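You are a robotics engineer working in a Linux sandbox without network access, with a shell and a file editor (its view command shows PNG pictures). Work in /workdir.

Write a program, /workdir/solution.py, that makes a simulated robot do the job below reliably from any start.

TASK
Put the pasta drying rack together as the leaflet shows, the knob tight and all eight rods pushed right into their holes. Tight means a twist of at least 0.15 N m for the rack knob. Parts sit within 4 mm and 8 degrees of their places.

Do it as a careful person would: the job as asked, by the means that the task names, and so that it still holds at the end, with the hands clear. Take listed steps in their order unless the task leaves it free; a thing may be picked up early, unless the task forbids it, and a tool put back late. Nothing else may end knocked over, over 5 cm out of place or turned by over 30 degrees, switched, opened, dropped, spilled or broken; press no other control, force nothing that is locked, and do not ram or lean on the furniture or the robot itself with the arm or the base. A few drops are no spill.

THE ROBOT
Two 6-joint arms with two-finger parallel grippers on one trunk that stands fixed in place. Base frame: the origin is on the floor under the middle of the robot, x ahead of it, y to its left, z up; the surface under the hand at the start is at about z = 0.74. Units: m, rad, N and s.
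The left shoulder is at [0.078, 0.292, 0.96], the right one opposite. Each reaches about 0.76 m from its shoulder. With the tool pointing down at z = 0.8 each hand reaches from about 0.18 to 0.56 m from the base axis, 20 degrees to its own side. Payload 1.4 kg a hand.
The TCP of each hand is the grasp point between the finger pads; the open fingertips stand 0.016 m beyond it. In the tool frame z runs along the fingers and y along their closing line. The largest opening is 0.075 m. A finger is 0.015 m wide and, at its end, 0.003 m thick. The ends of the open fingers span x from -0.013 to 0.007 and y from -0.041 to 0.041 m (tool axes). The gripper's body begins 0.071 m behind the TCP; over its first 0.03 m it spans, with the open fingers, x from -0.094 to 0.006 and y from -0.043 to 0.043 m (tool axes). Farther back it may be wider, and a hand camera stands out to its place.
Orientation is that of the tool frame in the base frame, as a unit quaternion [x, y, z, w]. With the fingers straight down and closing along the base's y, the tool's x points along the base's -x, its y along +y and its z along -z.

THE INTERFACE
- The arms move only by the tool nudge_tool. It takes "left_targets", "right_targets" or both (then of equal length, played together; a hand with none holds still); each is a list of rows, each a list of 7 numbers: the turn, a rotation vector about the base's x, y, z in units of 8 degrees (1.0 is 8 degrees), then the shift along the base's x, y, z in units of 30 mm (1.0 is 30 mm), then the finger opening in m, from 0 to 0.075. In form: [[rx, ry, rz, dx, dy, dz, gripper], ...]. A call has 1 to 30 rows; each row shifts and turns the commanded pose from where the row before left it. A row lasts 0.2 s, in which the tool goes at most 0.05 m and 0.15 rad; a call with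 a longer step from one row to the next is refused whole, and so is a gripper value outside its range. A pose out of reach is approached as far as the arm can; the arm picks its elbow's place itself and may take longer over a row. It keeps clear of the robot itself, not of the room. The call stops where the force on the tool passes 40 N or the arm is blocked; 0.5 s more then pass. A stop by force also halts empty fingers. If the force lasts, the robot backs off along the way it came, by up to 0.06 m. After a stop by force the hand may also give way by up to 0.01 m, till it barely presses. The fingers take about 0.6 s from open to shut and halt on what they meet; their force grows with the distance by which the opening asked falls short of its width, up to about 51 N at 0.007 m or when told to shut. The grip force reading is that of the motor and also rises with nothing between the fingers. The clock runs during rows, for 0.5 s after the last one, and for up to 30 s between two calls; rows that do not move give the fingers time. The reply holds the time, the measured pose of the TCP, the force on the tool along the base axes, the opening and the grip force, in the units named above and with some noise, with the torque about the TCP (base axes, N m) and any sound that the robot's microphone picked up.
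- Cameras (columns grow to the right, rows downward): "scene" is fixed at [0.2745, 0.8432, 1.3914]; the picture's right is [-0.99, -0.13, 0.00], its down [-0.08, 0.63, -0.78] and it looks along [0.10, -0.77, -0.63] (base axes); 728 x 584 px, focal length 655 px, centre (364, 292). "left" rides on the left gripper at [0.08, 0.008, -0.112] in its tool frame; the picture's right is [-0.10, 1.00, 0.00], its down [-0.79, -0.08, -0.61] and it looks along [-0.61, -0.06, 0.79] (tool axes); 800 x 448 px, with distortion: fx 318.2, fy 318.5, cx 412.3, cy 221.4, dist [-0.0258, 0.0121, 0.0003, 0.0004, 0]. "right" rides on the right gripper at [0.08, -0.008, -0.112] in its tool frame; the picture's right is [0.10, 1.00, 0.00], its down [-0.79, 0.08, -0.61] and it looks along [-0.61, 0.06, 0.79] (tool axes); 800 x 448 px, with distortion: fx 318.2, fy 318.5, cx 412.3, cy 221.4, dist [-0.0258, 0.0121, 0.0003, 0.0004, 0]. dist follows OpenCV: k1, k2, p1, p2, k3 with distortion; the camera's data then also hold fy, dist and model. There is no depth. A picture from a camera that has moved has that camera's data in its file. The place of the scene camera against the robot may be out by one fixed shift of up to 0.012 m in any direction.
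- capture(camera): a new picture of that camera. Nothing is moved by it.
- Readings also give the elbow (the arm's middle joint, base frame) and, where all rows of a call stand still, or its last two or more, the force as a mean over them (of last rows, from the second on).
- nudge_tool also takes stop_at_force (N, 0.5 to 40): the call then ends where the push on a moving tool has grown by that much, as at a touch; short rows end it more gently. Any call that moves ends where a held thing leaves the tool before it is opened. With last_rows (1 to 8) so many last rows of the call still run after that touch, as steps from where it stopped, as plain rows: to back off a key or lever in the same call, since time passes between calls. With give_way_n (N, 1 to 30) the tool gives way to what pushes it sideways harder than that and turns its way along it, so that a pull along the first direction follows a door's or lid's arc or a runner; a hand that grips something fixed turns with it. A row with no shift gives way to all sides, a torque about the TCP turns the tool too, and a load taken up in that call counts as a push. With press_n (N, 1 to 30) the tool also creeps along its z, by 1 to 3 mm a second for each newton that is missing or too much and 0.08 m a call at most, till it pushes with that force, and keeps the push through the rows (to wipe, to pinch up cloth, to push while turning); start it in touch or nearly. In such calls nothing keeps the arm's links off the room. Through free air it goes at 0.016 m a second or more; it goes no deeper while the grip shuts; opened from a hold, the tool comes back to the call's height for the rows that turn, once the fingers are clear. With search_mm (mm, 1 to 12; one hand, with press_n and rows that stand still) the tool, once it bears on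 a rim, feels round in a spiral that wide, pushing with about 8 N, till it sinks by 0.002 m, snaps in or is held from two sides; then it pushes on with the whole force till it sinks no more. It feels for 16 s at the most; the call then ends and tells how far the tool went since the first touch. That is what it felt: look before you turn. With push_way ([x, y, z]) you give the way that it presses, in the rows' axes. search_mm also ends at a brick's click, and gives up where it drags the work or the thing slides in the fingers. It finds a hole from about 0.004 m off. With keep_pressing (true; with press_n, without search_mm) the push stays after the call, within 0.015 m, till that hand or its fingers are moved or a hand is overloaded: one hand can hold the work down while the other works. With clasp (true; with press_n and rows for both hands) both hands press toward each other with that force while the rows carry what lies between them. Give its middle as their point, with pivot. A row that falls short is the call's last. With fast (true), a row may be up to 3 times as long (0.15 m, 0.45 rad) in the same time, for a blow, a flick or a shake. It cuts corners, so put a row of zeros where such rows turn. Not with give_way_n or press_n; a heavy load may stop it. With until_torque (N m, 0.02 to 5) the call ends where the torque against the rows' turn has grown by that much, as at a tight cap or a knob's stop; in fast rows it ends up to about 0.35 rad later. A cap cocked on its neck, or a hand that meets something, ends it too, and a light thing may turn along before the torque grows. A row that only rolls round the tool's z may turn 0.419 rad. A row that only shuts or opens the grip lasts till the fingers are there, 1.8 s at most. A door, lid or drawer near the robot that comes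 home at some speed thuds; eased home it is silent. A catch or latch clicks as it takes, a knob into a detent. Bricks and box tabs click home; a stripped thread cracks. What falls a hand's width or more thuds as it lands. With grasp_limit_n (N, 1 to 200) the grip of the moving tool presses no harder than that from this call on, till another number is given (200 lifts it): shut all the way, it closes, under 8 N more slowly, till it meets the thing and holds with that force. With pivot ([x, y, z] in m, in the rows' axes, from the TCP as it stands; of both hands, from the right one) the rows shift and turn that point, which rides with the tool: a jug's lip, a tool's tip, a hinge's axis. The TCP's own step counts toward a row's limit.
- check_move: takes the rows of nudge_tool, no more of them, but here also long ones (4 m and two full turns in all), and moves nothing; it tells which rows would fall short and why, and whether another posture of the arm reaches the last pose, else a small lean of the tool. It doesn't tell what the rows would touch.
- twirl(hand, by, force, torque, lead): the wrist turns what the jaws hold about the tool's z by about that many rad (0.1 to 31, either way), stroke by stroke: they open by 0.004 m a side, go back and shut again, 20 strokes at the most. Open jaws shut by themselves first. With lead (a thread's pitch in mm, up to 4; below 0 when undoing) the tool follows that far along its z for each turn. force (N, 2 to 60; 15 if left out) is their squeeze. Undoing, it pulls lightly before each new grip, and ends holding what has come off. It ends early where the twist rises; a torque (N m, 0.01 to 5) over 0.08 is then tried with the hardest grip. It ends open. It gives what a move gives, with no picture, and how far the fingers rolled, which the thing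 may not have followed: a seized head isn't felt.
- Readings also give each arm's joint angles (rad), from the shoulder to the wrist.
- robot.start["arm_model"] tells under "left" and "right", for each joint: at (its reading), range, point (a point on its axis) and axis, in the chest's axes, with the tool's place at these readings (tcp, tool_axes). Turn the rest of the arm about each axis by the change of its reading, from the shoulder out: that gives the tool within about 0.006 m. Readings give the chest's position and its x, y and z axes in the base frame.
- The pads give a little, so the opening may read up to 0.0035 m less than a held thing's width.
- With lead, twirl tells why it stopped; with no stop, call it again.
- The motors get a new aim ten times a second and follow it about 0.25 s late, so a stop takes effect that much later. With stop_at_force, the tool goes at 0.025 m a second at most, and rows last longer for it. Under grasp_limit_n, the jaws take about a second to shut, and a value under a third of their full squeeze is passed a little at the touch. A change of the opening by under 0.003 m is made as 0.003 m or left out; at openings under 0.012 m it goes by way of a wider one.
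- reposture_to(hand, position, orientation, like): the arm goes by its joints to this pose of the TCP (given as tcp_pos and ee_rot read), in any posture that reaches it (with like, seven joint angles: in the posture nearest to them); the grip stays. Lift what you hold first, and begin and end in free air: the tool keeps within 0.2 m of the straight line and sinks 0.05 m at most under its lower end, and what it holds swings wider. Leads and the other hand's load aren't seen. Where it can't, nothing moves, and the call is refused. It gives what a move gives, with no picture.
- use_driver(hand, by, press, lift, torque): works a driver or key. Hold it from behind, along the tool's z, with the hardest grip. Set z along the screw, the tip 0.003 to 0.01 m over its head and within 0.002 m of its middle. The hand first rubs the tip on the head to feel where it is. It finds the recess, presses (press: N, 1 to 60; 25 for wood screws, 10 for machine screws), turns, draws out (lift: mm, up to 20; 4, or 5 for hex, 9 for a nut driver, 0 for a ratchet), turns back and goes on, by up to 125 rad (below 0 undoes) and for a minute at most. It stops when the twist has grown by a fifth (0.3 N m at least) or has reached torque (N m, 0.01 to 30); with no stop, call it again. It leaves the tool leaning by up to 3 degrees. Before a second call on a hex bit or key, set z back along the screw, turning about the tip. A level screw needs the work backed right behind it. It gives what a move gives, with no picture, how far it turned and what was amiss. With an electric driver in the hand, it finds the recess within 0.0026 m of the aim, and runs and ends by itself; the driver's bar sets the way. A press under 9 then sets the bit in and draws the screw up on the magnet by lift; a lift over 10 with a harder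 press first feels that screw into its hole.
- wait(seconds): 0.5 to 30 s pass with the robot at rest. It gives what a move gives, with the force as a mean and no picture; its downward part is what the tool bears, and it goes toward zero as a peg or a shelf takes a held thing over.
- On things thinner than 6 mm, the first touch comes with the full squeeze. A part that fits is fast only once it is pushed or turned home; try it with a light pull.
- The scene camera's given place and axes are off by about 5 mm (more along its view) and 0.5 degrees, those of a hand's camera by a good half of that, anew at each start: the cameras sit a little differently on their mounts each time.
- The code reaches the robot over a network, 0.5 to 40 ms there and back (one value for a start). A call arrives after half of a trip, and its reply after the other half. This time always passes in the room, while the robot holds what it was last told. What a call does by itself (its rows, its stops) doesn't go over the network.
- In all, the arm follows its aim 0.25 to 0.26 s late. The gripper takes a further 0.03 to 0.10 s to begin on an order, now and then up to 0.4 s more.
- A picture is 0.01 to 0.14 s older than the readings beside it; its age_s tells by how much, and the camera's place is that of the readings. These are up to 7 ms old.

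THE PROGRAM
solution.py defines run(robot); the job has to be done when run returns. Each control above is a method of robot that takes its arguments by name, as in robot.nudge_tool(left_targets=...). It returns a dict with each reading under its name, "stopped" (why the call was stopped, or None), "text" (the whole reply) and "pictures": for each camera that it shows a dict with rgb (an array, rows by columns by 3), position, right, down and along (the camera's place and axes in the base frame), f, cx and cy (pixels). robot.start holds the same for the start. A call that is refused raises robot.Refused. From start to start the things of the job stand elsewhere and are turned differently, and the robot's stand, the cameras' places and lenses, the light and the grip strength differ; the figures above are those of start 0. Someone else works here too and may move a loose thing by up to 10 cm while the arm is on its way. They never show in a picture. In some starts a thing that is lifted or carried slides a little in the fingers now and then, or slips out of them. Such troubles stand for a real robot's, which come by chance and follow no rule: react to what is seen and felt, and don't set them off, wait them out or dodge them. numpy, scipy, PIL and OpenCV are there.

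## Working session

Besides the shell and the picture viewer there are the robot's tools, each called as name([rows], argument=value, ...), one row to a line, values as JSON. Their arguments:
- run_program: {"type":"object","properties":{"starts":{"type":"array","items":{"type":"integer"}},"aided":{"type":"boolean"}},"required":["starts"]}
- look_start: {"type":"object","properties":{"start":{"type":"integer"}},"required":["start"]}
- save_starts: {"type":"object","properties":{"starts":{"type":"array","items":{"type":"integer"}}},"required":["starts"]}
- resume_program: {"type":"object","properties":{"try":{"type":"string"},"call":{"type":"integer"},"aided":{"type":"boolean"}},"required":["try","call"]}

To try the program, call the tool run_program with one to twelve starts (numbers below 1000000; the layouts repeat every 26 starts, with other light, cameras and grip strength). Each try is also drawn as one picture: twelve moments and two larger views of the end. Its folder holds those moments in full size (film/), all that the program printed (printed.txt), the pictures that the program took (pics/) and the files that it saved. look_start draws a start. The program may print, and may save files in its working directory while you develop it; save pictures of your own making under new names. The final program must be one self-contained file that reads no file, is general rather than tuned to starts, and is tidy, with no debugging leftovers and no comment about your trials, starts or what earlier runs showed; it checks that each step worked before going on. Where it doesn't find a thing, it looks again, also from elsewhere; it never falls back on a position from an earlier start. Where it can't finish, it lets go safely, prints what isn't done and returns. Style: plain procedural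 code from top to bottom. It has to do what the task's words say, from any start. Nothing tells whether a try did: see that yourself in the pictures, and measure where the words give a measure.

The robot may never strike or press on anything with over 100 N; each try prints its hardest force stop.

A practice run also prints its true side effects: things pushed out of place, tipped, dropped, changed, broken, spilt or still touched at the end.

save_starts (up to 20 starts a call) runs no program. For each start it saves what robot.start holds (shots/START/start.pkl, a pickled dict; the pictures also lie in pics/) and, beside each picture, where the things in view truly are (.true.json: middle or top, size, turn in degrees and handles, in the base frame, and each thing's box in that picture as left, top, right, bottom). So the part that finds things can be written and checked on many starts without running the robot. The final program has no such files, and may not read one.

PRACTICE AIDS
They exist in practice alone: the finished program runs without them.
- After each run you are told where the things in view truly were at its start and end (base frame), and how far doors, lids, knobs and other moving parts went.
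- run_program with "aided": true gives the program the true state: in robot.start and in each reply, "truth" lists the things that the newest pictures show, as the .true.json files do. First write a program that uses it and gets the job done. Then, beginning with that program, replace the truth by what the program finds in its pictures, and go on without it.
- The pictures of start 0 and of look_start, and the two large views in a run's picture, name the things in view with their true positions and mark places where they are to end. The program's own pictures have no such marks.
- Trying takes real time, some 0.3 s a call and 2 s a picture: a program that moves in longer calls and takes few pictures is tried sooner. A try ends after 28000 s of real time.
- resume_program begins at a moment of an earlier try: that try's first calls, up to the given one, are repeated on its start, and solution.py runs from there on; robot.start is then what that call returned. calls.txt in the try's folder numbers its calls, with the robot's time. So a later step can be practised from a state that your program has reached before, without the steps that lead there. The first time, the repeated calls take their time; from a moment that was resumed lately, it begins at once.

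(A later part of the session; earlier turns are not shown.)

```bash
cd /workdir; cat src/handling.py | head -260
```

```text
# ---------------------------------------------------------------- choosing how to hold a part and where to put it

STACK = [LOWER, UPPER, POST, RED, SPACER, GREEN, KNOB]
WIDTH = {LOWER: 0.04, UPPER: 0.04, POST: 0.026, RED: 0.0586, GREEN: 0.0586, SPACER: 0.028, KNOB: 0.031, **dict.fromkeys(RODS, 0.01)}
SEAT = {UPPER: (LOWER, pose(R=rz(np.pi / 2))), POST: (UPPER, pose([0, 0, 0.014 - POST_SHOULDER])),
        RED: (POST, pose([0, 0, POST_COLLAR + 0.012])), SPACER: (POST, pose([0, 0, POST_COLLAR + 0.041])),
        GREEN: (POST, pose([0, 0, POST_COLLAR + 0.07], rz(np.pi / 4))), KNOB: (POST, pose([0, 0, POST_COLLAR + 0.098]))}
HOVER = {LOWER: 0.035, UPPER: 0.034, POST: 0.046, RED: 0.111, SPACER: 0.087, GREEN: 0.053, KNOB: 0.029}
LIFT = 0.035 * UP
FOOT_RADIUS, HOLE_DEPTH, DIP = 0.122, 0.019, 0.007


@lru_cache(maxsize=None)
def symmetries(name):
    """The turns after which a part looks the same."""
    count = 2 if name in (LOWER, UPPER) else 36 if name in RODS + [KNOB] else 4
    turns = rz(2 * np.pi * np.arange(count) / count)
    return pose(R=np.vstack([turns, turns @ rx(np.pi)]) if name in RODS + [RED, SPACER, GREEN] else turns)


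def nearest_turn(name, T):
    """Of the poses in which a part looks as it does in T, the one nearest to how it lies."""
    poses, R = T @ symmetries(name), where(name)[:3, :3]
    T = poses[(poses[:, :3, :3] * R).sum((1, 2)).argmax()]
    return T @ pose(R=rz(yaw_of(T[:3, :3].T @ R))) if name in RODS + [KNOB] else T


def approach_opening(name):
    return min(OPEN, WIDTH[name] + 0.02)


@lru_cache(maxsize=None)
def grasps(name):
    """The tool's poses in a part's frame at which the part can be held, and their costs.

    A spot gives a point on the part as it lies, how far the TCP stays short of it, the tool's heading and a cost."""
    height, R = lying(name)[0][:2]
    if name in (LOWER, UPPER):
        spots = [(-0.042, 0, 0, 0, 0), (0.042, 0, 0, 0, 0), (-0.065, 0, 0, 0, 1), (-0.085, -0.002, 0.004, 0, 3)]
        leans, best = range(-14, 57, 7), 21
    elif name == POST:
        spots = [(x, 0, 0, heading, abs(x) * 12) for x in (-0.06, -0.03, -0.012, 0.005, 0.022) for heading in (0, np.pi)]
        leans, best = range(-30, 51, 5), -10
    elif name in RODS:
        spots = [(-0.023, 0, 0.008, 0, 0), (-0.023, 0, 0.011, 0, 0.4), (-0.023, 0.002, 0.013, 0, 1.5)]
        leans, best = range(0, 56, 5), 20
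    else:
        x, z = {SPACER: (-0.006, 0.006), KNOB: (0, 0.005)}.get(name, (-0.018, 0.003))
        spots = [(0, 0.003 * (name == KNOB), 0, 0, 0), (0.6 * x, 0.6 * z, 0.006, 0, 0.6), (x, z, 0.011, 0, 2)]
        leans, best = [*range(-50, -8, 14), *range(-8, 61, 4), *range(70, 150, 10)], 44
    found, balls = [], hand_balls(approach_opening(name))
    for (x, z, short, heading, cost), lean in product(spots, np.radians(leans)):
        G = backed(pose([x, 0, z], tool_axes(heading, lean)), short)
        tip = G[2, 3] - 0.016 * np.cos(lean) - 0.006 * abs(np.sin(lean))
        G = pose(R=R.T) @ shifted(G, max(0.0035 - height - tip, 0) * UP)
        if (box_distance(apply(G, balls[:, :3]), part_boxes(name, np.eye(4))) - balls[:, 3]).min() > 0.002:
            found.append((G, cost + min(((np.degrees(lean) - best) / (14 if name in RODS else 30)) ** 2, 5)))
    return tuple(np.array(column) for column in zip(*found))


def crowding(hand, Q, opening):
    """For each line of joint angles, the cost of passing close by the post and what it bears, which a touch could upset."""
    boxes = [box for name in WORLD["rack"][2:] + list(WORLD["holes"].values()) for box in part_boxes(name, where(name))]
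    centres, radii = arm_balls(hand, Q.reshape(-1, 6), opening)
    return 150 * np.maximum(0.03 - (box_distance(centres, boxes) - radii).reshape(len(Q), -1).min(1), 0)


def hold_costs(hand, opening, T, way, boxes, lenient=False):
    """The cost of holding something at each of the tool's poses: the hand comes or goes along its fingers, and moves with it along a way."""
    costs = np.full(T.shape[:-2], np.inf)
    usable = (T[..., 2, 2] < 0.4) & (solve_arm(hand, T)[1] > -0.25)
    if usable.any():
        T = T[usable]
        Q, room = joints_for(hand, np.stack([T, backed(T, 0.025), backed(T, 0.055), shifted(T, way / 2), shifted(T, way)], 1))
        room, gap = room.min(1), np.full(len(T), -1.0)
        inside = room > (0.018 if lenient else 0.035)
        if inside.any():
            gap[inside] = gaps(hand, Q[inside], opening, boxes).min(1)
        strain = 0.006 / np.maximum(room, 0.03) ** 2 + 0.3 * (Q[:, 0, 4] - np.pi / 2) ** 2 + 1.5 * T[:, 2, 1] ** 2
        on_table = inside & (T[:, 2, 3] < TABLE + 0.05) & (POST in WORLD["rack"])
        if on_table.any():
            strain[on_table] += crowding(hand, Q[on_table], opening)
        costs[usable] = np.where(gap > (-0.002 if lenient else 0.001), strain + 400 * np.maximum(0.003 - gap, 0), np.inf)
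    return costs


def grasp_costs(hand, name, poses, way, boxes, among=slice(None)):
    """For each grasp, the least cost of holding a part at one of the poses, and that pose."""
    costs = hold_costs(hand, approach_opening(name), poses[:, None] @ grasps(name)[0][among], way, boxes)
    return costs.min(0), poses[costs.argmin(0)]


def pick_costs(hand, name, boxes):
    """For each grasp, the cost of taking a part from where it lies, and its pose for that. Setbacks make the choice vary."""
    costs, poses = grasp_costs(hand, name, where(name) @ symmetries(name), way_out(name), boxes)
    return costs + grasps(name)[1] + WORLD["chance"].uniform(0, 0.7 * WORLD["failures"], len(costs)), poses


def can_take(name, boxes):
    return any(np.isfinite(pick_costs(hand, name, boxes)[0]).any() for hand in SIDE)


def loose():
    """The parts that lie about."""
    return [name for name in known() if not THINGS[name]["parent"] and name not in WORLD["rack"]]


def loose_boxes(skip):
    """The boxes of the parts that lie about, other than rods."""
    return [box for name in loose() if name not in RODS + [skip] for box in part_boxes(name, where(name))]


def seat(name):
    """The pose in which a part belongs: on the part under it or, before that one is in place, over the site."""
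    if name == LOWER:
        return WORLD["site"]
    under, T = SEAT[name]
    return (where(under) if under in WORLD["rack"] else seat(under)) @ T


def hole_pose(hole, depth):
    """The pose of a rod whose tip is so deep in a hole; a hole is a hub and the number of its side."""
    hub, side = hole
    return where(hub) @ pose(R=rz(side * np.pi / 2)) @ pose([HUB_HALF - depth + ROD_HALF, 0, 0], ry(-np.pi / 2))


def way_out(name):
    """The straight move that takes a part clear of what it lies on or sits in."""
    T = where(name)
    if name in SEAT and WORLD["rack"]:
        off = T[:3, 3] - seat(name)[:3, 3]
        if np.hypot(off[0], off[1]) < 0.015 and abs(T[2, 2]) > 0.9:
            return max(HOVER[name] - off[2], 0.005) * UP
    if name in RODS and RED in WORLD["rack"] and T[2, 3] > TABLE + 0.12:
        off = (T[:3, 3] - where(RED)[:3, 3]) * [1, 1, 0]
        return np.clip(0.12 - np.linalg.norm(off), 0.005, 0.04) * unit(off)
    return LIFT


def spot_job(name, T):
    """A job names a part's goals, the way back from them, what stands about, and the hands that may do it."""
    return {"goals": T @ symmetries(name), "way": LIFT, "boxes": obstacles([name]), "hands": list(SIDE)}


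def rod_job(name, hand, skip=()):
    """The job of taking a rod to the hand's next hole; the hand keeps to its side of the rack."""
    T = hole_pose(WORLD["pair"][hand], HOLE_DEPTH)
    middle = pose(where(RED)[:3, 3] + 0.2 * UP, T[:3, :3]), np.array([0.25, 0.12, 0.022])
    return {"goals": T @ symmetries(name)[:36], "way": -0.044 * T[:3, 2], "boxes": obstacles([name, *skip]) + [middle], "hands": [hand]}


def job_of(name, skip=()):
    """The job of taking a part to where it belongs, among the things as they will stand by then."""
    if name in RODS:
        hands = [hand for hand, rod in WORLD["chosen"].items() if rod == name]
        return rod_job(name, hands[0], skip) if hands else dict(spot_job(name, where(name)), hands=[])
    before = [part for part in STACK[:STACK.index(name)] if part not in WORLD["rack"]]
    boxes = obstacles([name, *before, *skip]) + [box for part in before for box in part_boxes(part, seat(part))]
    return {"goals": seat(name) @ symmetries(name), "way": HOVER[name] * UP, "boxes": boxes, "hands": list(SIDE)}


def goal_costs(hand, name, job):
    return grasp_costs(hand, name, job["goals"], job["way"], job["boxes"])[0]


def tool_for(name, T):
    """The tool's pose at which the part that it holds lies at T."""
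    return T @ inv(THINGS[name]["T"])


def held_cost(name, job):
    """The cost of taking a part to a goal as it is held, and that goal. Where the fingertips would touch down first, it is let go a little early."""
    for early in (0, 0.008) if job["way"][2] > 0.01 else (0,):
        tools = shifted(tool_for(name, job["goals"]), early * UP)
        costs = hold_costs(carrier(name), approach_opening(name), tools, job["way"], job["boxes"], True) + 600 * early
        if np.isfinite(costs).any():
            break
    goal = job["goals"][costs.argmin()]
    return costs.min() if carrier(name) in job["hands"] and clearance(name, goal, loose_boxes(name)) > 0 else np.inf, goal


def plan_transfer(name, job):
    """The best way to take a part from where it lies to a goal: the cost, the hand, the grasp and the part's pose for it."""
    plans = []
    for hand in job["hands"]:
        costs, poses = pick_costs(hand, name, job["boxes"])
        costs = costs + goal_costs(hand, name, job)
        plans.append((costs.min(), hand, grasps(name)[0][costs.argmin()], poses[costs.argmin()]))
    return min(plans, key=lambda plan: plan[0])


def foot_boxes(count=2):
    """The foot at its site, as a cross or, with more bars, as the circle in which it turns."""
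    return [box for k in range(count) for box in part_boxes(LOWER, WORLD["site"] @ pose(R=rz(k * np.pi / count)))]


def clearance(name, poses, boxes):
    """How far a part at each of the poses would be from the boxes."""
    balls = SHAPES[name]["balls"]
    return (box_distance(balls[:, :3] @ poses[..., :3, :3].swapaxes(-1, -2) + poses[..., None, :3, 3], boxes) - balls[:, 3]).min(-1)


def free_places(name, keep_off):
    """Poses in which a part could be put down clear of everything and of the rack's site, each with a cost, the best first."""
    edge, low, high = WORLD["table"]
    ways = lying(name)[name in RODS:] if name in RODS or abs(where(name)[2, 2]) < 0.8 else lying(name)[:1]
    chance, places = WORLD["chance"], []
    for number, (height, R, length, _, period) in enumerate(ways):
        spots = chance.uniform([max(edge + 0.03, 0.24), low, TABLE + height], [0.68, high, TABLE + height], (5000, 3))
        yaws = chance.uniform(0, period, len(spots))
        poses = pose(spots, rz(yaws) @ R)
        gap = clearance(name, poses, obstacles([name]) + foot_boxes(12 if name in RODS else 2) + keep_off)
        reach = length * np.abs(rz(yaws)[:, :2, 0])
        beyond = np.maximum(edge + reach[:, 0] - spots[:, 0], np.maximum(low - spots[:, 1], spots[:, 1] - high) + reach[:, 1])
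        costs = 2 * np.linalg.norm(spots - where(name)[:3, 3], axis=1) + 40 * np.maximum(0.04 - gap, 0) + 30 * np.maximum(beyond + 0.02, 0)
        places += [(costs[i] + 0.5 * number, poses[i]) for i in np.flatnonzero((gap > 0.014) & (beyond < 0.025))]
    return sorted(places, key=lambda place: place[0])


def plan_detour(name, job, keep_off=()):
    """The cost and the pose of a place on the table to which a part can be taken, and from which it can best be taken on to a goal."""
    def leg(T, ends, boxes):
        least = np.inf
        for hand, costs in ends.items():
            among = [i for i in np.argsort(costs)[:16] if np.isfinite(costs[i])]
            if among:
                least = min(least, (grasp_costs(hand, name, T @ symmetries(name), LIFT, boxes, among)[0] + costs[among]).min())
        return least

    boxes = obstacles([name])
    firsts = {hand: pick_costs(hand, name, boxes)[0] for hand in SIDE if not carrier(name)}
    lasts = {hand: np.minimum(goal_costs(hand, name, job), 15) + grasps(name)[1] for hand in job["hands"]}
    floor = min([costs.min() for costs in firsts.values()], default=0.0)
    best, places = (np.inf, None), free_places(name, list(keep_off))
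    for cost, T in places[:60] + places[60::max(1, len(places) // 300)]:
        if cost + floor < best[0] - 0.7:
            cost += min(leg(T, lasts, job["boxes"]), 20)
            if cost + floor < best[0]:
                cost += leg(T, firsts, boxes) if firsts else held_cost(name, spot_job(name, T))[0]
                best = min(best, (cost, T), key=lambda option: option[0])
    return best


def dipping_poses(point, turns):
    """The tool's poses in which the shut fingertips' lowest spot is at a point, for those turns that let the fingers rise steeply from there."""
    balls = hand_balls(0.0)
    centres = balls[:, :3] @ turns.swapaxes(1, 2)
    bottoms = centres[..., 2] - balls[:, 3]
    tips = centres[np.arange(len(turns)), bottoms.argmin(1)] - balls[0, 3] * UP
    return pose(point - tips, turns)[bottoms[:, balls[:, 2] < -0.01].min(1) > bottoms.min(1) + DIP]


def drawing_holds(name, ahead, back):
    """The holds by which a far part can be drawn back along a direction: a pinch, a fingertip behind it or a fingertip in its hole.

    Each gives the tool's poses, the opening, how far the tool sinks on the way, and a cost. The spacer tips over when drawn by its hole."""
    T, light, holds = where(name), name in (SPACER, KNOB), []
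    top = np.append(T[:2, 3], 2 * T[2, 3] - TABLE)
```

```bash
cd /workdir; sed -n 261,502p src/handling.py
```

```text
    heading, lean, roll = np.radians(list(product((0, 20, -20, 40, -40), range(30, 71, 4), (0, 30, -30, 50, -50, 68, -68)))).T
    turns = tool_axes(ahead + heading, lean, roll)
    holed = name in (RED, GREEN, SPACER) and abs(T[2, 2]) > 0.9
    if holed:
        holds.append((dipping_poses(top - DIP * UP, turns), 0.0, 0.016 * light, 16 * light))
    for x in (-0.06, 0.06) if name in (LOWER, UPPER) else (0,) if light or not holed else ():
        line = apply(T, [x, 0, 0]) - np.arange(0.01, 0.045, 0.002)[:, None] * back
        for point in line[box_distance(line, part_boxes(name, T)) > 0.007][:1]:
            holds.append((dipping_poses(np.append(point[:2], top[2] - DIP), turns), 0.0, 0.0, 8 * light))
    heading, lean = np.radians(list(product(range(-24, 25, 8), range(40, 71, 3)))).T
    turns = tool_axes(ahead + heading, lean)
    square = np.abs(turns[:, :, 1] @ T[:3, :3]).max(1) > 0.98
    for short in (0.008, 0.012, 0.016, 0.023) if light else ():
        poses = backed(pose(top - 0.012 * UP, turns), short)
        holds.append((poses[square & (name == SPACER) | (short < 0.02)], 0.06, 0.0, 250 * (short - 0.008)))
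    return holds


def plan_drawing(name):
    """How a part that lies too far off to be taken can be drawn in: the cost, the hand, the tool's pose in the part's frame, its opening and the way."""
    T, boxes, plans = where(name), obstacles([name]), [(np.inf,)]
    for hand, angle in product(SIDE, np.radians((0, 25, -25, 50, -50))):
        ahead = bearing(hand, T[:3, 3])
        back = -rz(ahead + angle)[:, 0]
        for (tools, opening, sink, extra), length in product(drawing_holds(name, ahead, back), (0.1, 0.07, 0.04)):
            way = length * back - sink * UP
            room = clearance(name, np.array([shifted(T, f * length * back) for f in (0.5, 1)]), boxes).min()
            costs = hold_costs(hand, opening, tools, way, boxes) + 2 * tools[:, 2, 2] + WORLD["chance"].uniform(0, 0.7 * WORLD["failures"], len(tools))
            if room > 0 and length > 4 * sink and np.isfinite(costs).any():
                cost = costs.min() + extra + 200 * max(0.012 - room, 0) + 25 * (0.1 - length * np.cos(angle))
                plans.append((cost, hand, inv(T) @ tools[costs.argmin()], opening, way))
    return min(plans, key=lambda plan: plan[0])


def in_the_way(name):
    """The nearest loose part without which a part could be taken, or drawn in, and brought to its goal."""
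    for other in sorted(set(loose()) - {name}, key=lambda other: clearance(other, where(other), part_boxes(name, where(name))))[:5]:
        job, thing = job_of(name, [other]), THINGS.pop(other)
        free = (any(np.isfinite(goal_costs(hand, name, job)).any() for hand in SIDE)
                and (can_take(name, obstacles([name])) or np.isfinite(plan_drawing(name)[0])))
        THINGS[other] = thing
        if free and can_take(other, obstacles([other])):
            return other
    raise Setback("no hand can get at the %s" % name)


# ---------------------------------------------------------------- taking, carrying and putting down

def confirm(hand, name):
    """Measures a part from close by; the knob on the post is as well placed by the hub under it."""
    on_post = name == KNOB and name in WORLD["rack"]
    loosen(name, [0.002, 0.002, 0, 0, 0, 0.02])
    scores = look(hand, [name] + [GREEN] * on_post)
    gone = scores[0] < ABSENT and (name in RODS or on_post and not WORLD["tight"])
    if gone or max(scores) < AGREES:
        if gone or name in loose():
            forget(name)
        raise Setback("the %s is not where it was" % name)


def reach_for(hand, name, G, opening):
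    """Brings the tool along its fingers to the pose G in a part's frame, after a look at the part."""
    ARMS[hand]["opening"] = opening
    travel(hand, backed(where(name) @ G, 0.055))
    confirm(hand, name)
    T = where(name) @ G
    centres, radii = arm_balls(hand, reached(hand, [T]), opening)
    if (box_distance(centres, loose_boxes(name)) - radii).min() < -0.004:
        raise Setback("another part lies in the way to the %s" % name)
    go_straight(hand, backed(T, 0.02))
    go_straight(hand, T, 0.25)
    settle({hand: (T, np.zeros(3), allowing(0.0015, 0.0015, 0.02))})


def take_hold(hand, name, G):
    reach_for(hand, name, G, approach_opening(name))
    grip(hand, 0.0)
    if abs(ARMS[hand]["width"] - WIDTH[name] + 0.001) > 0.004:
        raise Setback("the fingers have missed the %s" % name)


def take_over(hand, name):
    """From now on a part moves with the hand, whose fingers have squared it."""
    hand_over(name, hand)
    loosen(name, [0.001, 0.002, 0.001, 0.02, 0.02, 0.03], tool_pose(hand))


def pick(name, job):
    """Takes a part in the way that suits a job best, and lifts it clear."""
    _, hand, G, T = plan_transfer(name, job)
    stand_back(OTHER[hand])
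    relabel(name, T)
    way = way_out(name)
    take_hold(hand, name, G)
    take_over(hand, name)
    go_straight(hand, shifted(tool_pose(hand), way), 0.4, way[2] == LIFT[2])
    check_hold(name)


def slipped_out(name):
    return ARMS[carrier(name)]["width"] < 0.5 * WIDTH[name]


def check_hold(name, others=(), pics=()):
    """Measures how a part lies in the fingers, along with other things; returns how well those agree with the pictures.

    A picture from the other hand comes first: it shows the part from the side, which tells its lean better."""
    hand = carrier(name)
    if slipped_out(name):
        forget(name)
        raise Setback("the %s has slipped out of the fingers" % name)
    loosen(name, [0.001, 0.0002, 0.001, 0.003, 0.01, 0.003], tool_pose(hand))
    agreed, best = [], 0.0
    for pic in pics or [picture(hand)]:
        before, scores = THINGS[name]["T"], compare(pic, [name, *others])
        if scores[0] < 0.75 and best < 0.8 if pic["camera"] == hand else 0 < scores[0] < AGREES:
            witnesses = [other for other in pics if other is not pic and view_of(other, [name])]
            if search_in_hand(pic, name, scores[0], before if name in RODS else THINGS[name]["T"], witnesses):
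                scores = compare(pic, [name, *others])
        agreed, best = agreed + scores[1:], max(best, scores[0])
    return agreed


def search_in_hand(pic, name, score, held, witnesses):
    """Looks for a part that may have slid or turned from the pose in which it was held; tells whether a clearly better pose was found.

    Pictures from other places have to bear that pose out."""
    def support(T):
        return sum(try_place(other, name, T, [0.0015, 0.001, 0.0015, 0.004, 0.015, 0.004], tool)[0] for other in witnesses)

    tool, options = tool_pose(carrier(name)), []
    angles = (0, 0.15, -0.15, 0.3, -0.3) + (0.47, -0.47, 0.65, -0.65) * int(score < ABSENT)
    for x, z, angle in [(0, 0, a) for a in angles] + [(0.006, 0, 0), (-0.006, 0, 0), (0, 0.006, 0)]:
        guess = tool @ pose([x, 0, z], ry(angle)) @ held
        agreed, T = try_place(pic, name, guess, [0.004, 0.0004, 0.004, 0.004, 0.07, 0.004], tool)
        options.append((agreed - 0.4 * np.linalg.norm(step_between(where(name), T)[3:]), agreed, T))
    best, agreed, T = max(options, key=lambda option: option[0])
    found = best > score + 0.12 and agreed > AGREES or name in RODS and agreed > max(score + 0.07, 0.73)
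    found = found and support(where(name)) - support(T) < 0.5 * (agreed - score)
    if found:
        THINGS[name]["T"] = inv(tool) @ T
        loosen(name, [0.002, 0.0002, 0.002, 0.003, 0.03, 0.003], tool)
    return found


def carry(name, job, others=()):
    """Takes a held part to the start of the way to its goal and checks the hold; returns the goal."""
    goal = held_cost(name, job)[1]
    travel(carrier(name), tool_for(name, shifted(goal, job["way"])))
    check_hold(name, others)
    if np.isinf(held_cost(name, dict(job, goals=goal[None]))[0]):
        raise Setback("the %s has slid in the fingers, or its place is no longer free" % name)
    return goal


def let_go(name, parent=None):
    hand = carrier(name)
    grip(hand, approach_opening(name))
    hand_over(name, parent)
    back_off([hand], 0.055)


def set_down(name, T):
    """Puts a held part down on the table."""
    hand = carrier(name)
    stand_back(OTHER[hand])
    goal = carry(name, spot_job(name, T))
    go_straight(hand, tool_for(name, shifted(goal, 0.008 * UP)), 0.4)
    go_straight(hand, tool_for(name, shifted(goal, -0.001 * UP)), 0.2, False)
    if where(name)[2, 3] > goal[2, 3] + 0.015:
        go_straight(hand, shifted(tool_pose(hand), LIFT), 0.4, False)
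        stand_back(hand)
        raise Setback("the %s has met something on its way down" % name)
    let_go(name)
    put(name, goal, [0.005, 0.005, 0.0005 if name in RODS else 1e-4, 0.001, 0.001, 0.03])
    confirm(hand, name)


def move_aside(name, keep_off=()):
    """Puts a part where it is out of the way and well placed for its turn."""
    T = plan_detour(name, job_of(name), keep_off)[1]
    if T is None:
        raise Setback("there is no place to put the %s down" % name)
    move_to(name, T)


def move_to(name, T):
    if not carrier(name):
        pick(name, spot_job(name, T))
    if np.isfinite(held_cost(name, spot_job(name, T))[0]):
        set_down(name, T)


def draw_in(name, hand, G, opening, way):
    """Draws a part along the table with the fingertips, which pinch it if they come open."""
    stand_back(OTHER[hand])
    push = {hand: np.array([0, 0, 0 if opening or name in (SPACER, KNOB) else -2.0, 0, 0, 0])}
    reach_for(hand, name, G if opening else pose((DIP + 0.004) * where(name)[2, :3]) @ G, opening)
    start = where(name)
    if opening:
        grip(hand, 0.0)
    else:
        follow({hand: straight_rows(hand, start @ G, 0.1)}, False, push)
    forget(name)
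    follow({hand: straight_rows(hand, shifted(start @ G, way), 0.2)}, False, push)
    if opening:
        grip(hand, opening)
    else:
        go_straight(hand, shifted(start @ G, way * [1, 1, 0] + 0.025 * UP), 0.2, False)
    back_off([hand], 0.07)
    search_missing(picture(hand), True)
    if name in THINGS and np.linalg.norm((where(name) - start)[:3, 3]) < 0.012:
        raise Setback("the %s has not come along" % name)


def make_way(name):
    """Draws in a part that cannot be taken where it lies, or moves another one that hinders it."""
    cost, *drawing = (np.inf,) if can_take(name, obstacles([name])) or name in RODS + [POST] else plan_drawing(name)
    if np.isfinite(cost):
        draw_in(name, *drawing)
    else:
        move_aside(in_the_way(name), part_boxes(name, where(name), 0.06) + part_boxes(name, job_of(name)["goals"][0], 0.05))


def fetch(name):
    """Does one step towards having a part in a hand that can take it to its goal."""
    job = job_of(name)
    if carrier(name):
        return move_aside(name)
    direct = plan_transfer(name, job)[0]
    cost, T = plan_detour(name, job) if direct > 5 else (np.inf, None)
    if min(direct, cost) > 40 or not any(np.isfinite(goal_costs(hand, name, job)).any() for hand in job["hands"]):
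        make_way(name)
    elif cost + 2 < direct:
        move_to(name, T)
    else:
        pick(name, job)


def ready(name):
    """Whether a part is in a hand, in a known pose from which the hand can take it to its goal."""
    return bool(carrier(name)) and "askew" not in THINGS[name] and np.isfinite(held_cost(name, job_of(name))[0])
```

```bash
cd /workdir; cat src/shapes.py src/finding.py
```

```text
# ---------------------------------------------------------------- shapes of the parts

TABLE = 0.74
HUB_HALF, ROD_HALF = 0.0293, 0.07
POST_SHOULDER, POST_COLLAR, POST_NECK, POST_HEAD, POST_END = -0.1077, 0.0419, 0.0985, 0.1227, 0.135


def solid(corners):
    """The half-spaces of a convex body, repeated to a fixed count."""
    planes = ConvexHull(np.array(corners, float)).equations
    return np.resize(planes[np.unique(planes.round(5) + 0.0, axis=0, return_index=True)[1]], (10, 4))


def ring(half, z, angle=0.0, count=4):
    a = angle + (np.arange(count) + 0.5) * 2 * np.pi / count
    r = half / np.cos(np.pi / count)
    return np.column_stack([r * np.cos(a), r * np.sin(a), np.full(count, z)])


def new_shape(colour, boxes):
    return {"colour": colour, "boxes": np.array(boxes, float), "edges": [], "solids": [], "lathe": []}


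def add_edge(shape, a, b, normal_1, normal_2):
    a, b = np.array(a, float), np.array(b, float)
    count = max(1, int(np.linalg.norm(b - a) / 0.0035))
    for i in range(count):
        shape["edges"].append(np.concatenate([a + (b - a) * (i + 1) / (count + 1), unit(b - a), unit(normal_1), unit(normal_2)]))


def add_rim(shape, corners, face, bevel=0.0, hole=False):
    """The edges round a flat face, or round a hole in it."""
    for a, b in zip(corners, np.roll(corners, -1, 0)):
        add_edge(shape, a, b, face, face if hole else unit((a + b) / 2 - corners.mean(0)) + bevel * face)


def add_block(shape, half, bottom, top, angle=0.0, ends=(True, True)):
    low, high = ring(half, bottom, angle), ring(half, top, angle)
    shape["solids"].append(solid(np.vstack([low, high])))
    for i in range(4):
        R = rz(angle + i * np.pi / 2)
        add_edge(shape, low[i], high[i], R[:, 0], R[:, 1])
    if ends[0]:
        add_rim(shape, low, -UP)
    if ends[1]:
        add_rim(shape, high, UP)


def add_lathe(shape, profile):
    """A turned surface, from (radius, height) pairs that run upwards."""
    for (r0, z0), (r1, z1) in zip(profile, profile[1:]):
        count = max(1, int(np.hypot(r1 - r0, z1 - z0) / 0.003))
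        for f in (np.arange(count) + 0.5) / count:
            shape["lathe"].append([r0 + f * (r1 - r0), z0 + f * (z1 - z0), *unit([z1 - z0, r0 - r1])])


def finished(shape):
    shape["edges"] = np.reshape(shape["edges"], (-1, 12))
    shape["lathe"] = np.reshape(shape["lathe"], (-1, 4))
    shape["solids"] = np.array(shape["solids"])
    balls = []
    for box in shape["boxes"]:
        radius = box[3:].min()
        spans = [np.linspace(radius - h, h - radius, int(np.ceil(h / radius * 1.2 - 0.3))) for h in box[3:]]
        balls += [[box[0] + x, box[1] + y, box[2] + z, radius] for x in spans[0] for y in spans[1] for z in spans[2]]
    shape["balls"] = np.array(balls)
    return shape


def hub_shape(colour, bore):
    shape = new_shape(colour, [[0, 0, 0, HUB_HALF, HUB_HALF, 0.012]])
    add_block(shape, HUB_HALF, -0.012, 0.012)
    for s in (-1, 1):
        add_rim(shape, ring(bore, s * 0.012), s * UP, hole=True)
    for k in range(4):
        R = rz(k * np.pi / 2) @ ry(np.pi / 2)
        add_rim(shape, ring(0.0062, HUB_HALF, count=12) @ R.T, R[:, 2], hole=True)
    return finished(shape)


def spacer_shape():
    shape = new_shape("white", [[0, 0, 0, 0.014, 0.014, 0.017]])
    add_block(shape, 0.014, -0.017, 0.017)
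    for s in (-1, 1):
        add_rim(shape, ring(0.0086, s * 0.017), s * UP, hole=True)
    return finished(shape)


def knob_shape():
    shape = new_shape("brown", [[0, 0, 0, 0.016, 0.016, 0.016]])
    add_lathe(shape, [(0.014, z) for z in np.linspace(-0.016, -0.002, 8)])
    add_lathe(shape, [(0.016 * np.cos(a) ** 0.8, 0.0055 + 0.0105 * np.sign(a) * np.abs(np.sin(a)) ** 0.8) for a in np.linspace(-0.3, 1.5, 14)])
    add_rim(shape, ring(0.014, -0.016, count=32), -UP)
    shape["solids"].append(solid(np.vstack([ring(0.0125, -0.016, count=8), ring(0.0125, 0.011, count=8)])))
    return finished(shape)


def bar_shape(notch_up):
    shape = new_shape("wood", [[0, 0, 0, 0.12, 0.02, 0.014]])
    w, h, n, c = 0.02, 0.014, 0.0203, 0.002
    arm = [(0.07, h), (0.12, -0.002), (0.12, -h)]
    half = [(n, 0), (n, h - c), (n + c, h)] + arm if notch_up else arm + [(n + c, -h), (n, c - h), (n, 0)]
    profile = np.array(half + [(-x, z) for x, z in half[::-1]])
    ahead = np.roll(profile, -1, 0)
    normals = [unit([a[1] - b[1], 0, b[0] - a[0]]) for a, b in zip(profile, ahead)]
    for i, (a, b) in enumerate(zip(profile, ahead)):
        for s in (-1, 1):
            add_edge(shape, (a[0], s * w, a[1]), (b[0], s * w, b[1]), normals[i], (0, s, 0))
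        if abs(a[0]) != 0.07:
            add_edge(shape, (a[0], -w, a[1]), (a[0], w, a[1]), normals[i], normals[i - 1])
    far = -h if notch_up else h
    for s in (-1, 1):
        shape["solids"].append(solid([(s * x, y, z) for x, z in half + [(n, far)] for y in (-w, w)]))
    shape["solids"].append(solid([(x, y, z) for x in (-n - c, n + c) for y in (-w, w) for z in (0, far)]))
    add_rim(shape, ring(0.0083, 0 if notch_up else h), UP, hole=True)
    return finished(shape)


def post_shape():
    shape = new_shape("wood", [[0, 0, -0.0328, 0.013, 0.013, 0.0745], [0, 0, 0, 0.008, 0.008, POST_END]])
    add_block(shape, 0.008, 0.002 - POST_END, POST_SHOULDER, ends=(True, False))
    add_rim(shape, ring(0.006, -POST_END), -UP, bevel=1.0)
    add_block(shape, 0.013, POST_SHOULDER, POST_COLLAR)
    add_block(shape, 0.008, POST_COLLAR, POST_NECK, ends=(False, True))
    add_block(shape, 0.0055, POST_NECK, POST_HEAD, np.pi / 4, ends=(False, True))
    return finished(shape)


def rod_shape():
    """A rod along its own z."""
    shape = new_shape("wood", [[0, 0, 0, 0.005, 0.005, ROD_HALF]])
    r, c = 0.005, 0.0016
    add_lathe(shape, [(r, c - ROD_HALF), (r, ROD_HALF - c)])
    for s in (-1, 1):
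        add_rim(shape, ring(r - c, s * ROD_HALF, count=10), s * UP, bevel=1.0)
        corners = ring(r, s * (ROD_HALF - c), count=10)
        for a, b in zip(corners, np.roll(corners, 1, 0)):
            out = unit((a + b) * [1, 1, 0])
            add_edge(shape, a, b, out, out + s * UP)
    shape["solids"].append(solid(np.vstack([ring(0.0043, c - ROD_HALF, count=8), ring(0.0043, ROD_HALF - c, count=8)])))
    return finished(shape)


@lru_cache(maxsize=None)
def gripper_solids(width):
    """What the fingers and the gripper's body can hide, in the tool frame."""
    finger = [(-0.007, 0, 0.016), (0.006, 0, 0.016), (-0.007, 0.003, 0.016), (0.006, 0.003, 0.016),
              (0.007, 0, -0.068), (-0.074, 0, -0.068), (0.007, 0.03, -0.068), (-0.074, 0.03, -0.068)]
    bodies = [solid([(x, s * (width / 2 + y), z) for x, y, z in finger]) for s in (-1, 1)]
    return np.array(bodies + [solid([(x, y, z) for x in (-0.096, 0.007) for y in (-0.046, 0.046) for z in (-0.062, -0.105)])])


LOWER, UPPER, POST, RED, SPACER, GREEN, KNOB = ("lower foot bar", "upper foot bar", "rack post", "red hub",
                                                "white spacer", "green hub", "rack knob")
RODS = ["drying rod %d" % (i + 1) for i in range(8)]
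SHAPES = {LOWER: bar_shape(True), UPPER: bar_shape(False), POST: post_shape(), RED: hub_shape("red", 0.0083),
          SPACER: spacer_shape(), GREEN: hub_shape("green", 0.0059), KNOB: knob_shape(), **dict.fromkeys(RODS, rod_shape())}


# ---------------------------------------------------------------- finding things on the table

CELL = 0.002
FIELD_X, FIELD_Y = np.arange(0.16, 0.92, CELL), np.arange(-0.68, 0.68, CELL)
ROD_ON_REST, ROD_ROW = 0.019, (-0.0635, -0.0212, 0.0212, 0.0635)


def lying(name):
    """The ways in which a part lies about, the usual one first: height of its middle, its turn, half length and width, and yaw symmetry."""
    if name in (LOWER, UPPER):
        return [(0.014, np.eye(3), 0.118, 0.02, np.pi)]
    if name == POST:
        return [(0.013, ry(np.pi / 2), 0.128, 0.012, 2 * np.pi)]
    if name in (RED, GREEN):
        return [(0.012, np.eye(3), HUB_HALF, HUB_HALF, np.pi / 2), (HUB_HALF, rx(np.pi / 2), HUB_HALF, 0.014, np.pi)]
    if name == SPACER:
        return [(0.017, np.eye(3), 0.015, 0.015, np.pi / 2), (0.014, ry(np.pi / 2), 0.017, 0.014, np.pi)]
    if name == KNOB:
        return [(0.016, np.eye(3), 0.015, 0.015, 0.0), (0.0155, ry(np.pi / 2 - 0.09), 0.016, 0.015, 2 * np.pi)]
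    return [(height, ry(np.pi / 2), ROD_HALF, 0.005, np.pi) for height in (ROD_ON_REST, 0.005)]


def top_view(pic, colour, height):
    """A colour map laid on a level plane; rows run along the base's x, columns along its y."""
    x, y = np.meshgrid(FIELD_X, FIELD_Y, indexing="ij")
    P = apply(inv(camera_state(pic)[0]), np.dstack([x, y, np.full_like(x, TABLE + height)]))
    uv = project(pic, P)
    return lookup(pic["maps"][colour], uv) * in_frame(pic, P, uv, 1).astype(np.float32)


def likely_places(pic, name, way, count, row=(0.0,)):
    """The places (x, y, yaw) where a patch of the part's colour and size lies, or a row of such patches side by side."""
    height, _, length, width, period = way
    image = top_view(pic, SHAPES[name]["colour"], height)
    if name in (SPACER, KNOB):
        surround = 0.7 * image + 0.5 * (1 - top_view(pic, "table", height))
    else:
        surround = image
    cells = int((np.hypot(length, max(row)) + 0.035) / CELL)
    x, y = CELL * np.mgrid[-cells:cells + 1, -cells:cells + 1]
    yaws = np.arange(0, min(period, np.pi) - 0.01, min(0.26, 0.8 * width / length + 0.02)) if period else [0.0]
    scores = []
    for yaw in yaws:
        across = np.min([np.abs(y * np.cos(yaw) - x * np.sin(yaw) - offset) for offset in row], 0)
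        beyond = np.maximum(np.abs(x * np.cos(yaw) + y * np.sin(yaw)) - length, across - width)
        inner, outer = (beyond < 0).astype(np.float32), ((beyond > 0.6 * width) & (beyond < 0.6 * width + 0.012)).astype(np.float32)
        scores.append(cv2.filter2D(image, -1, inner / inner.sum()) - cv2.filter2D(surround, -1, outer / outer.sum()))
    best, turn_index = np.max(scores, 0), np.argmax(scores, 0)
    x, y = np.meshgrid(FIELD_X, FIELD_Y, indexing="ij")
    places = []
    while len(places) < count and best.max() > 0.2:
        i, j = np.unravel_index(best.argmax(), best.shape)
        yaw, dx, dy = yaws[turn_index[i, j]], x - FIELD_X[i], y - FIELD_Y[j]
        places.append((FIELD_X[i], FIELD_Y[j], yaw))
        best[(np.abs(dx * np.cos(yaw) + dy * np.sin(yaw)) < length + 0.02) & (np.abs(dy * np.cos(yaw) - dx * np.sin(yaw)) < width + 0.012)] = 0
    return places


def overlaps(name, T):
    """The known parts in whose room a part at T would lie."""
    balls = SHAPES[name]["balls"]
    centres = apply(T, balls[:, :3])
    return [other for other in THINGS if other in SHAPES and other != name
            and (box_distance(centres, part_boxes(other, where(other))) < 0.3 * balls[:, 3]).mean() > 0.15]


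def try_place(pic, name, T, doubt, frame=None):
    """Fits one part from a guess, the camera taken as it is believed; returns the agreement and the fitted pose."""
    P, before = WORLD["P"], THINGS.get(name)
    WORLD["P"] = np.zeros((SIZE, SIZE))
    put(name, T, np.zeros(6))
    loosen(name, doubt, frame)
    score = fit_picture(pic, [name])[0].get(name, 0.0)
    T = where(name)
    S = view_of(pic, [name]).get(name)
    whole = outline(SHAPES[name], apply(inv(T), camera_state(pic)[0][:3, 3]))[0]
    WORLD["P"] = P
    del THINGS[name]
    if before:
        THINGS[name] = before
    return (score * min(1.0, len(S["X"]) / len(whole) / 0.55) if S else 0.0), T


def misleading(pic, name, T):
    """Whether a place shows a part's colour anyway: the floor beyond the table's edge, or a known part high up in front of it."""
    C = camera_state(pic)[0]
    raised = [SHAPES[other]["solids"] @ inv(where(other)) @ C for other in known() if other != name and where(other)[2, 3] > TABLE + 0.05]
    covered = raised and behind_solids(apply(inv(C) @ T, SHAPES[name]["balls"][:, :3]), np.vstack(raised), 0.007).mean() > 0.5
    return T[0, 3] < WORLD["table"][0] - 0.01 or covered


def suits_rests(name, T):
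    """The rests are brown wood too: the knob is not looked for on one, nor a rod along a ridge. A rod lies high only on a rest."""
    on_rests = [inv(rest) @ T for rest in WORLD["rests"]]
    on_rests = [L for L in on_rests if (np.abs(L[:2, 3]) < np.add([0.06, 0.09], 0.01 * (name == KNOB))).all()]
    if name in RODS and len(WORLD["rests"]) == 2:
        along_ridge = any(abs(L[0, 2]) < 0.5 and abs(L[0, 3]) > 0.03 for L in on_rests)
        return bool(on_rests) == (T[2, 3] > TABLE + 0.012) and not along_ridge
    return name != KNOB or not on_rests


def try_lying(pic, name, way, x, y, yaw):
    """Fits a part that lies in the given way near a place; returns the agreement and the pose."""
    T = pose([x, y, TABLE + way[0]], rz(yaw) @ way[1])
    if overlaps(name, T) or misleading(pic, name, T) or not suits_rests(name, T):
        return 0.0, T
    score, T = try_place(pic, name, T, [0.006, 0.006, 0.001, 0.005, 0.005, 0.04 + 0.002 / way[2]])
    return score, pose([T[0, 3], T[1, 3], TABLE + way[0]], rz(yaw_of(T[:3, :3] @ way[1].T)) @ way[1])


def enter(name, T):
    put(name, T, [0.012, 0.012, 0.0005 if name in RODS else 1e-4, 0.001, 0.001, 0.06])


def search(pic, names, fallen, need=0.72):
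    """Looks in one picture for parts whose places are not known, fallen over if need be, and enters those that it finds."""
    tries = []
    for name in names:
        for way in lying(name)[:1 + fallen]:
            for x, y, yaw in likely_places(pic, name, way, 10 if name in RODS else 4):
                for extra in np.arange(0, way[4] + 1e-6 - 0.5, 0.52 if name in (SPACER, KNOB) else np.pi) if way[4] else (0,):
                    tries.append((*try_lying(pic, name, way, x, y, yaw + extra), name))
    for score, T, name in sorted(tries, key=lambda t: -t[0]):
        if score >= need and name not in THINGS and not overlaps(name, T):
            enter(name, T)
            if name in RODS and T[2, 3] > TABLE + 0.012:
                loosen(name, [0, 0, 0.003, 0.05, 0.05, 0])


def search_rests(pic):
    """Looks for rests with their four rods, and enters those that it finds."""
    way = lying(RODS[0])[0]
    found = []
    for x, y, yaw in likely_places(pic, RODS[0], way, 4, ROD_ROW):
        rest = pose([x, y, TABLE + 0.008], rz(yaw))
        if all(np.linalg.norm(T[:2, 3] - [x, y]) > 0.12 for T in WORLD["rests"]):
            fits = [try_lying(pic, RODS[0], way, *apply(rest, [0, offset, 0])[:2], yaw) for offset in ROD_ROW]
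            good = [(T, offset) for (score, T), offset in zip(fits, ROD_ROW) if score > 0.7]
            if len(good) == 4:
                R = rz(yaw + np.mean([wrap(np.arctan2(T[1, 2], T[0, 2]) - yaw, np.pi) for T, _ in good]))
                middle = np.mean([T[:3, 3] - offset * R[:, 1] for T, offset in good], 0)
                found.append((sum(score for score, _ in fits), pose([*middle[:2], TABLE], R)))
    for _, rest in sorted(found, key=lambda f: -f[0]):
        if len(WORLD["rests"]) < 2 and all(np.linalg.norm(T[:2, 3] - rest[:2, 3]) > 0.12 for T in WORLD["rests"]):
            for rod, offset in zip(RODS[4 * len(WORLD["rests"]):], ROD_ROW):
                enter(rod, rest @ pose([0, offset, way[0]], way[1]))
            WORLD["rests"].append(rest)


def yaw_of(R):
    return np.arctan2(R[1, 0] - R[0, 1], R[0, 0] + R[1, 1])


def find_leaflet(pic):
    """The leaflet's card as a box: the leaning rectangle that best covers a patch of paper colour."""
    C = inv(camera_state(pic)[0])
    inner = [(0, y, z) for y in np.linspace(-0.205, 0.205, 9) for z in np.linspace(0.012, 0.29, 6)]
    outer = [(0, y, -0.015) for y in np.linspace(-0.2, 0.2, 15)] + [(0, y, z) for y in (-0.235, 0.235) for z in np.linspace(0.01, 0.15, 4)]
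    places = np.array([(x, y, TABLE) for x in np.arange(0.5, 1.0, 0.01) for y in np.arange(-0.35, 0.35, 0.01)])
    best = (0.45, None)
    for yaw in np.radians(np.arange(-36, 37, 3)):
        R = rz(yaw) @ ry(np.pi / 6)
        P = apply(C, places[:, None] + np.array(inner + outer) @ R.T)
        uv = project(pic, P)
        seen = in_frame(pic, P, uv, 1)
        paper, table = lookup(pic["maps"]["white"], uv), lookup(pic["maps"]["table"], uv)
        score = np.where(seen, paper - table, 0.3)[:, :len(inner)].mean(1) * np.where(seen, table, 0.3)[:, len(inner):].mean(1)
        if score.max() > best[0]:
            best = (score.max(), pose(places[score.argmax()] + R @ [0.05, 0, 0.15], R))
    return best


def find_table_edge(pic):
    """How sharply the table's colour sets in at its near edge, and the x of that edge."""
    x, y = np.meshgrid(np.arange(0.15, 0.5, 0.003), np.arange(-0.45, 0.45, 0.01), indexing="ij")
    P = apply(inv(camera_state(pic)[0]), np.dstack([x, y, np.full_like(x, TABLE)]))
    share = lookup(pic["maps"]["table"], project(pic, P)).mean(1)
    rise = share[4:] - share[:-4]
    return rise.max(), x[rise.argmax() + 2, 0]


def part_boxes(name, T, grow=0.0):
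    return [(T @ pose(box[:3]), box[3:] + grow) for box in SHAPES[name]["boxes"]]


def box_distance(points, boxes, reach=0.11):
    """The signed distance from each point to the nearest of the boxes, up to a reach."""
    flat = np.reshape(points, (-1, 3))
    nearest, heights = np.full(len(flat), reach), flat[:, 2].copy()
    for T, half in boxes:
        span = np.abs(T[:3, :3]) @ half + reach
        near = np.flatnonzero(np.abs(heights - T[2, 3]) < span[2])
        near = near[np.abs(flat[near, 1] - T[1, 3]) < span[1]]
        if len(near):
            x, y, z = np.abs(T[:3, :3].T @ (flat[near] - T[:3, 3]).T) - half[:, None]
            outside = np.sqrt(np.maximum(x, 0) ** 2 + np.maximum(y, 0) ** 2 + np.maximum(z, 0) ** 2)
            nearest[near] = np.minimum(nearest[near], outside + np.minimum(np.maximum(x, np.maximum(y, z)), 0))
    return nearest.reshape(np.shape(points)[:-1])
```

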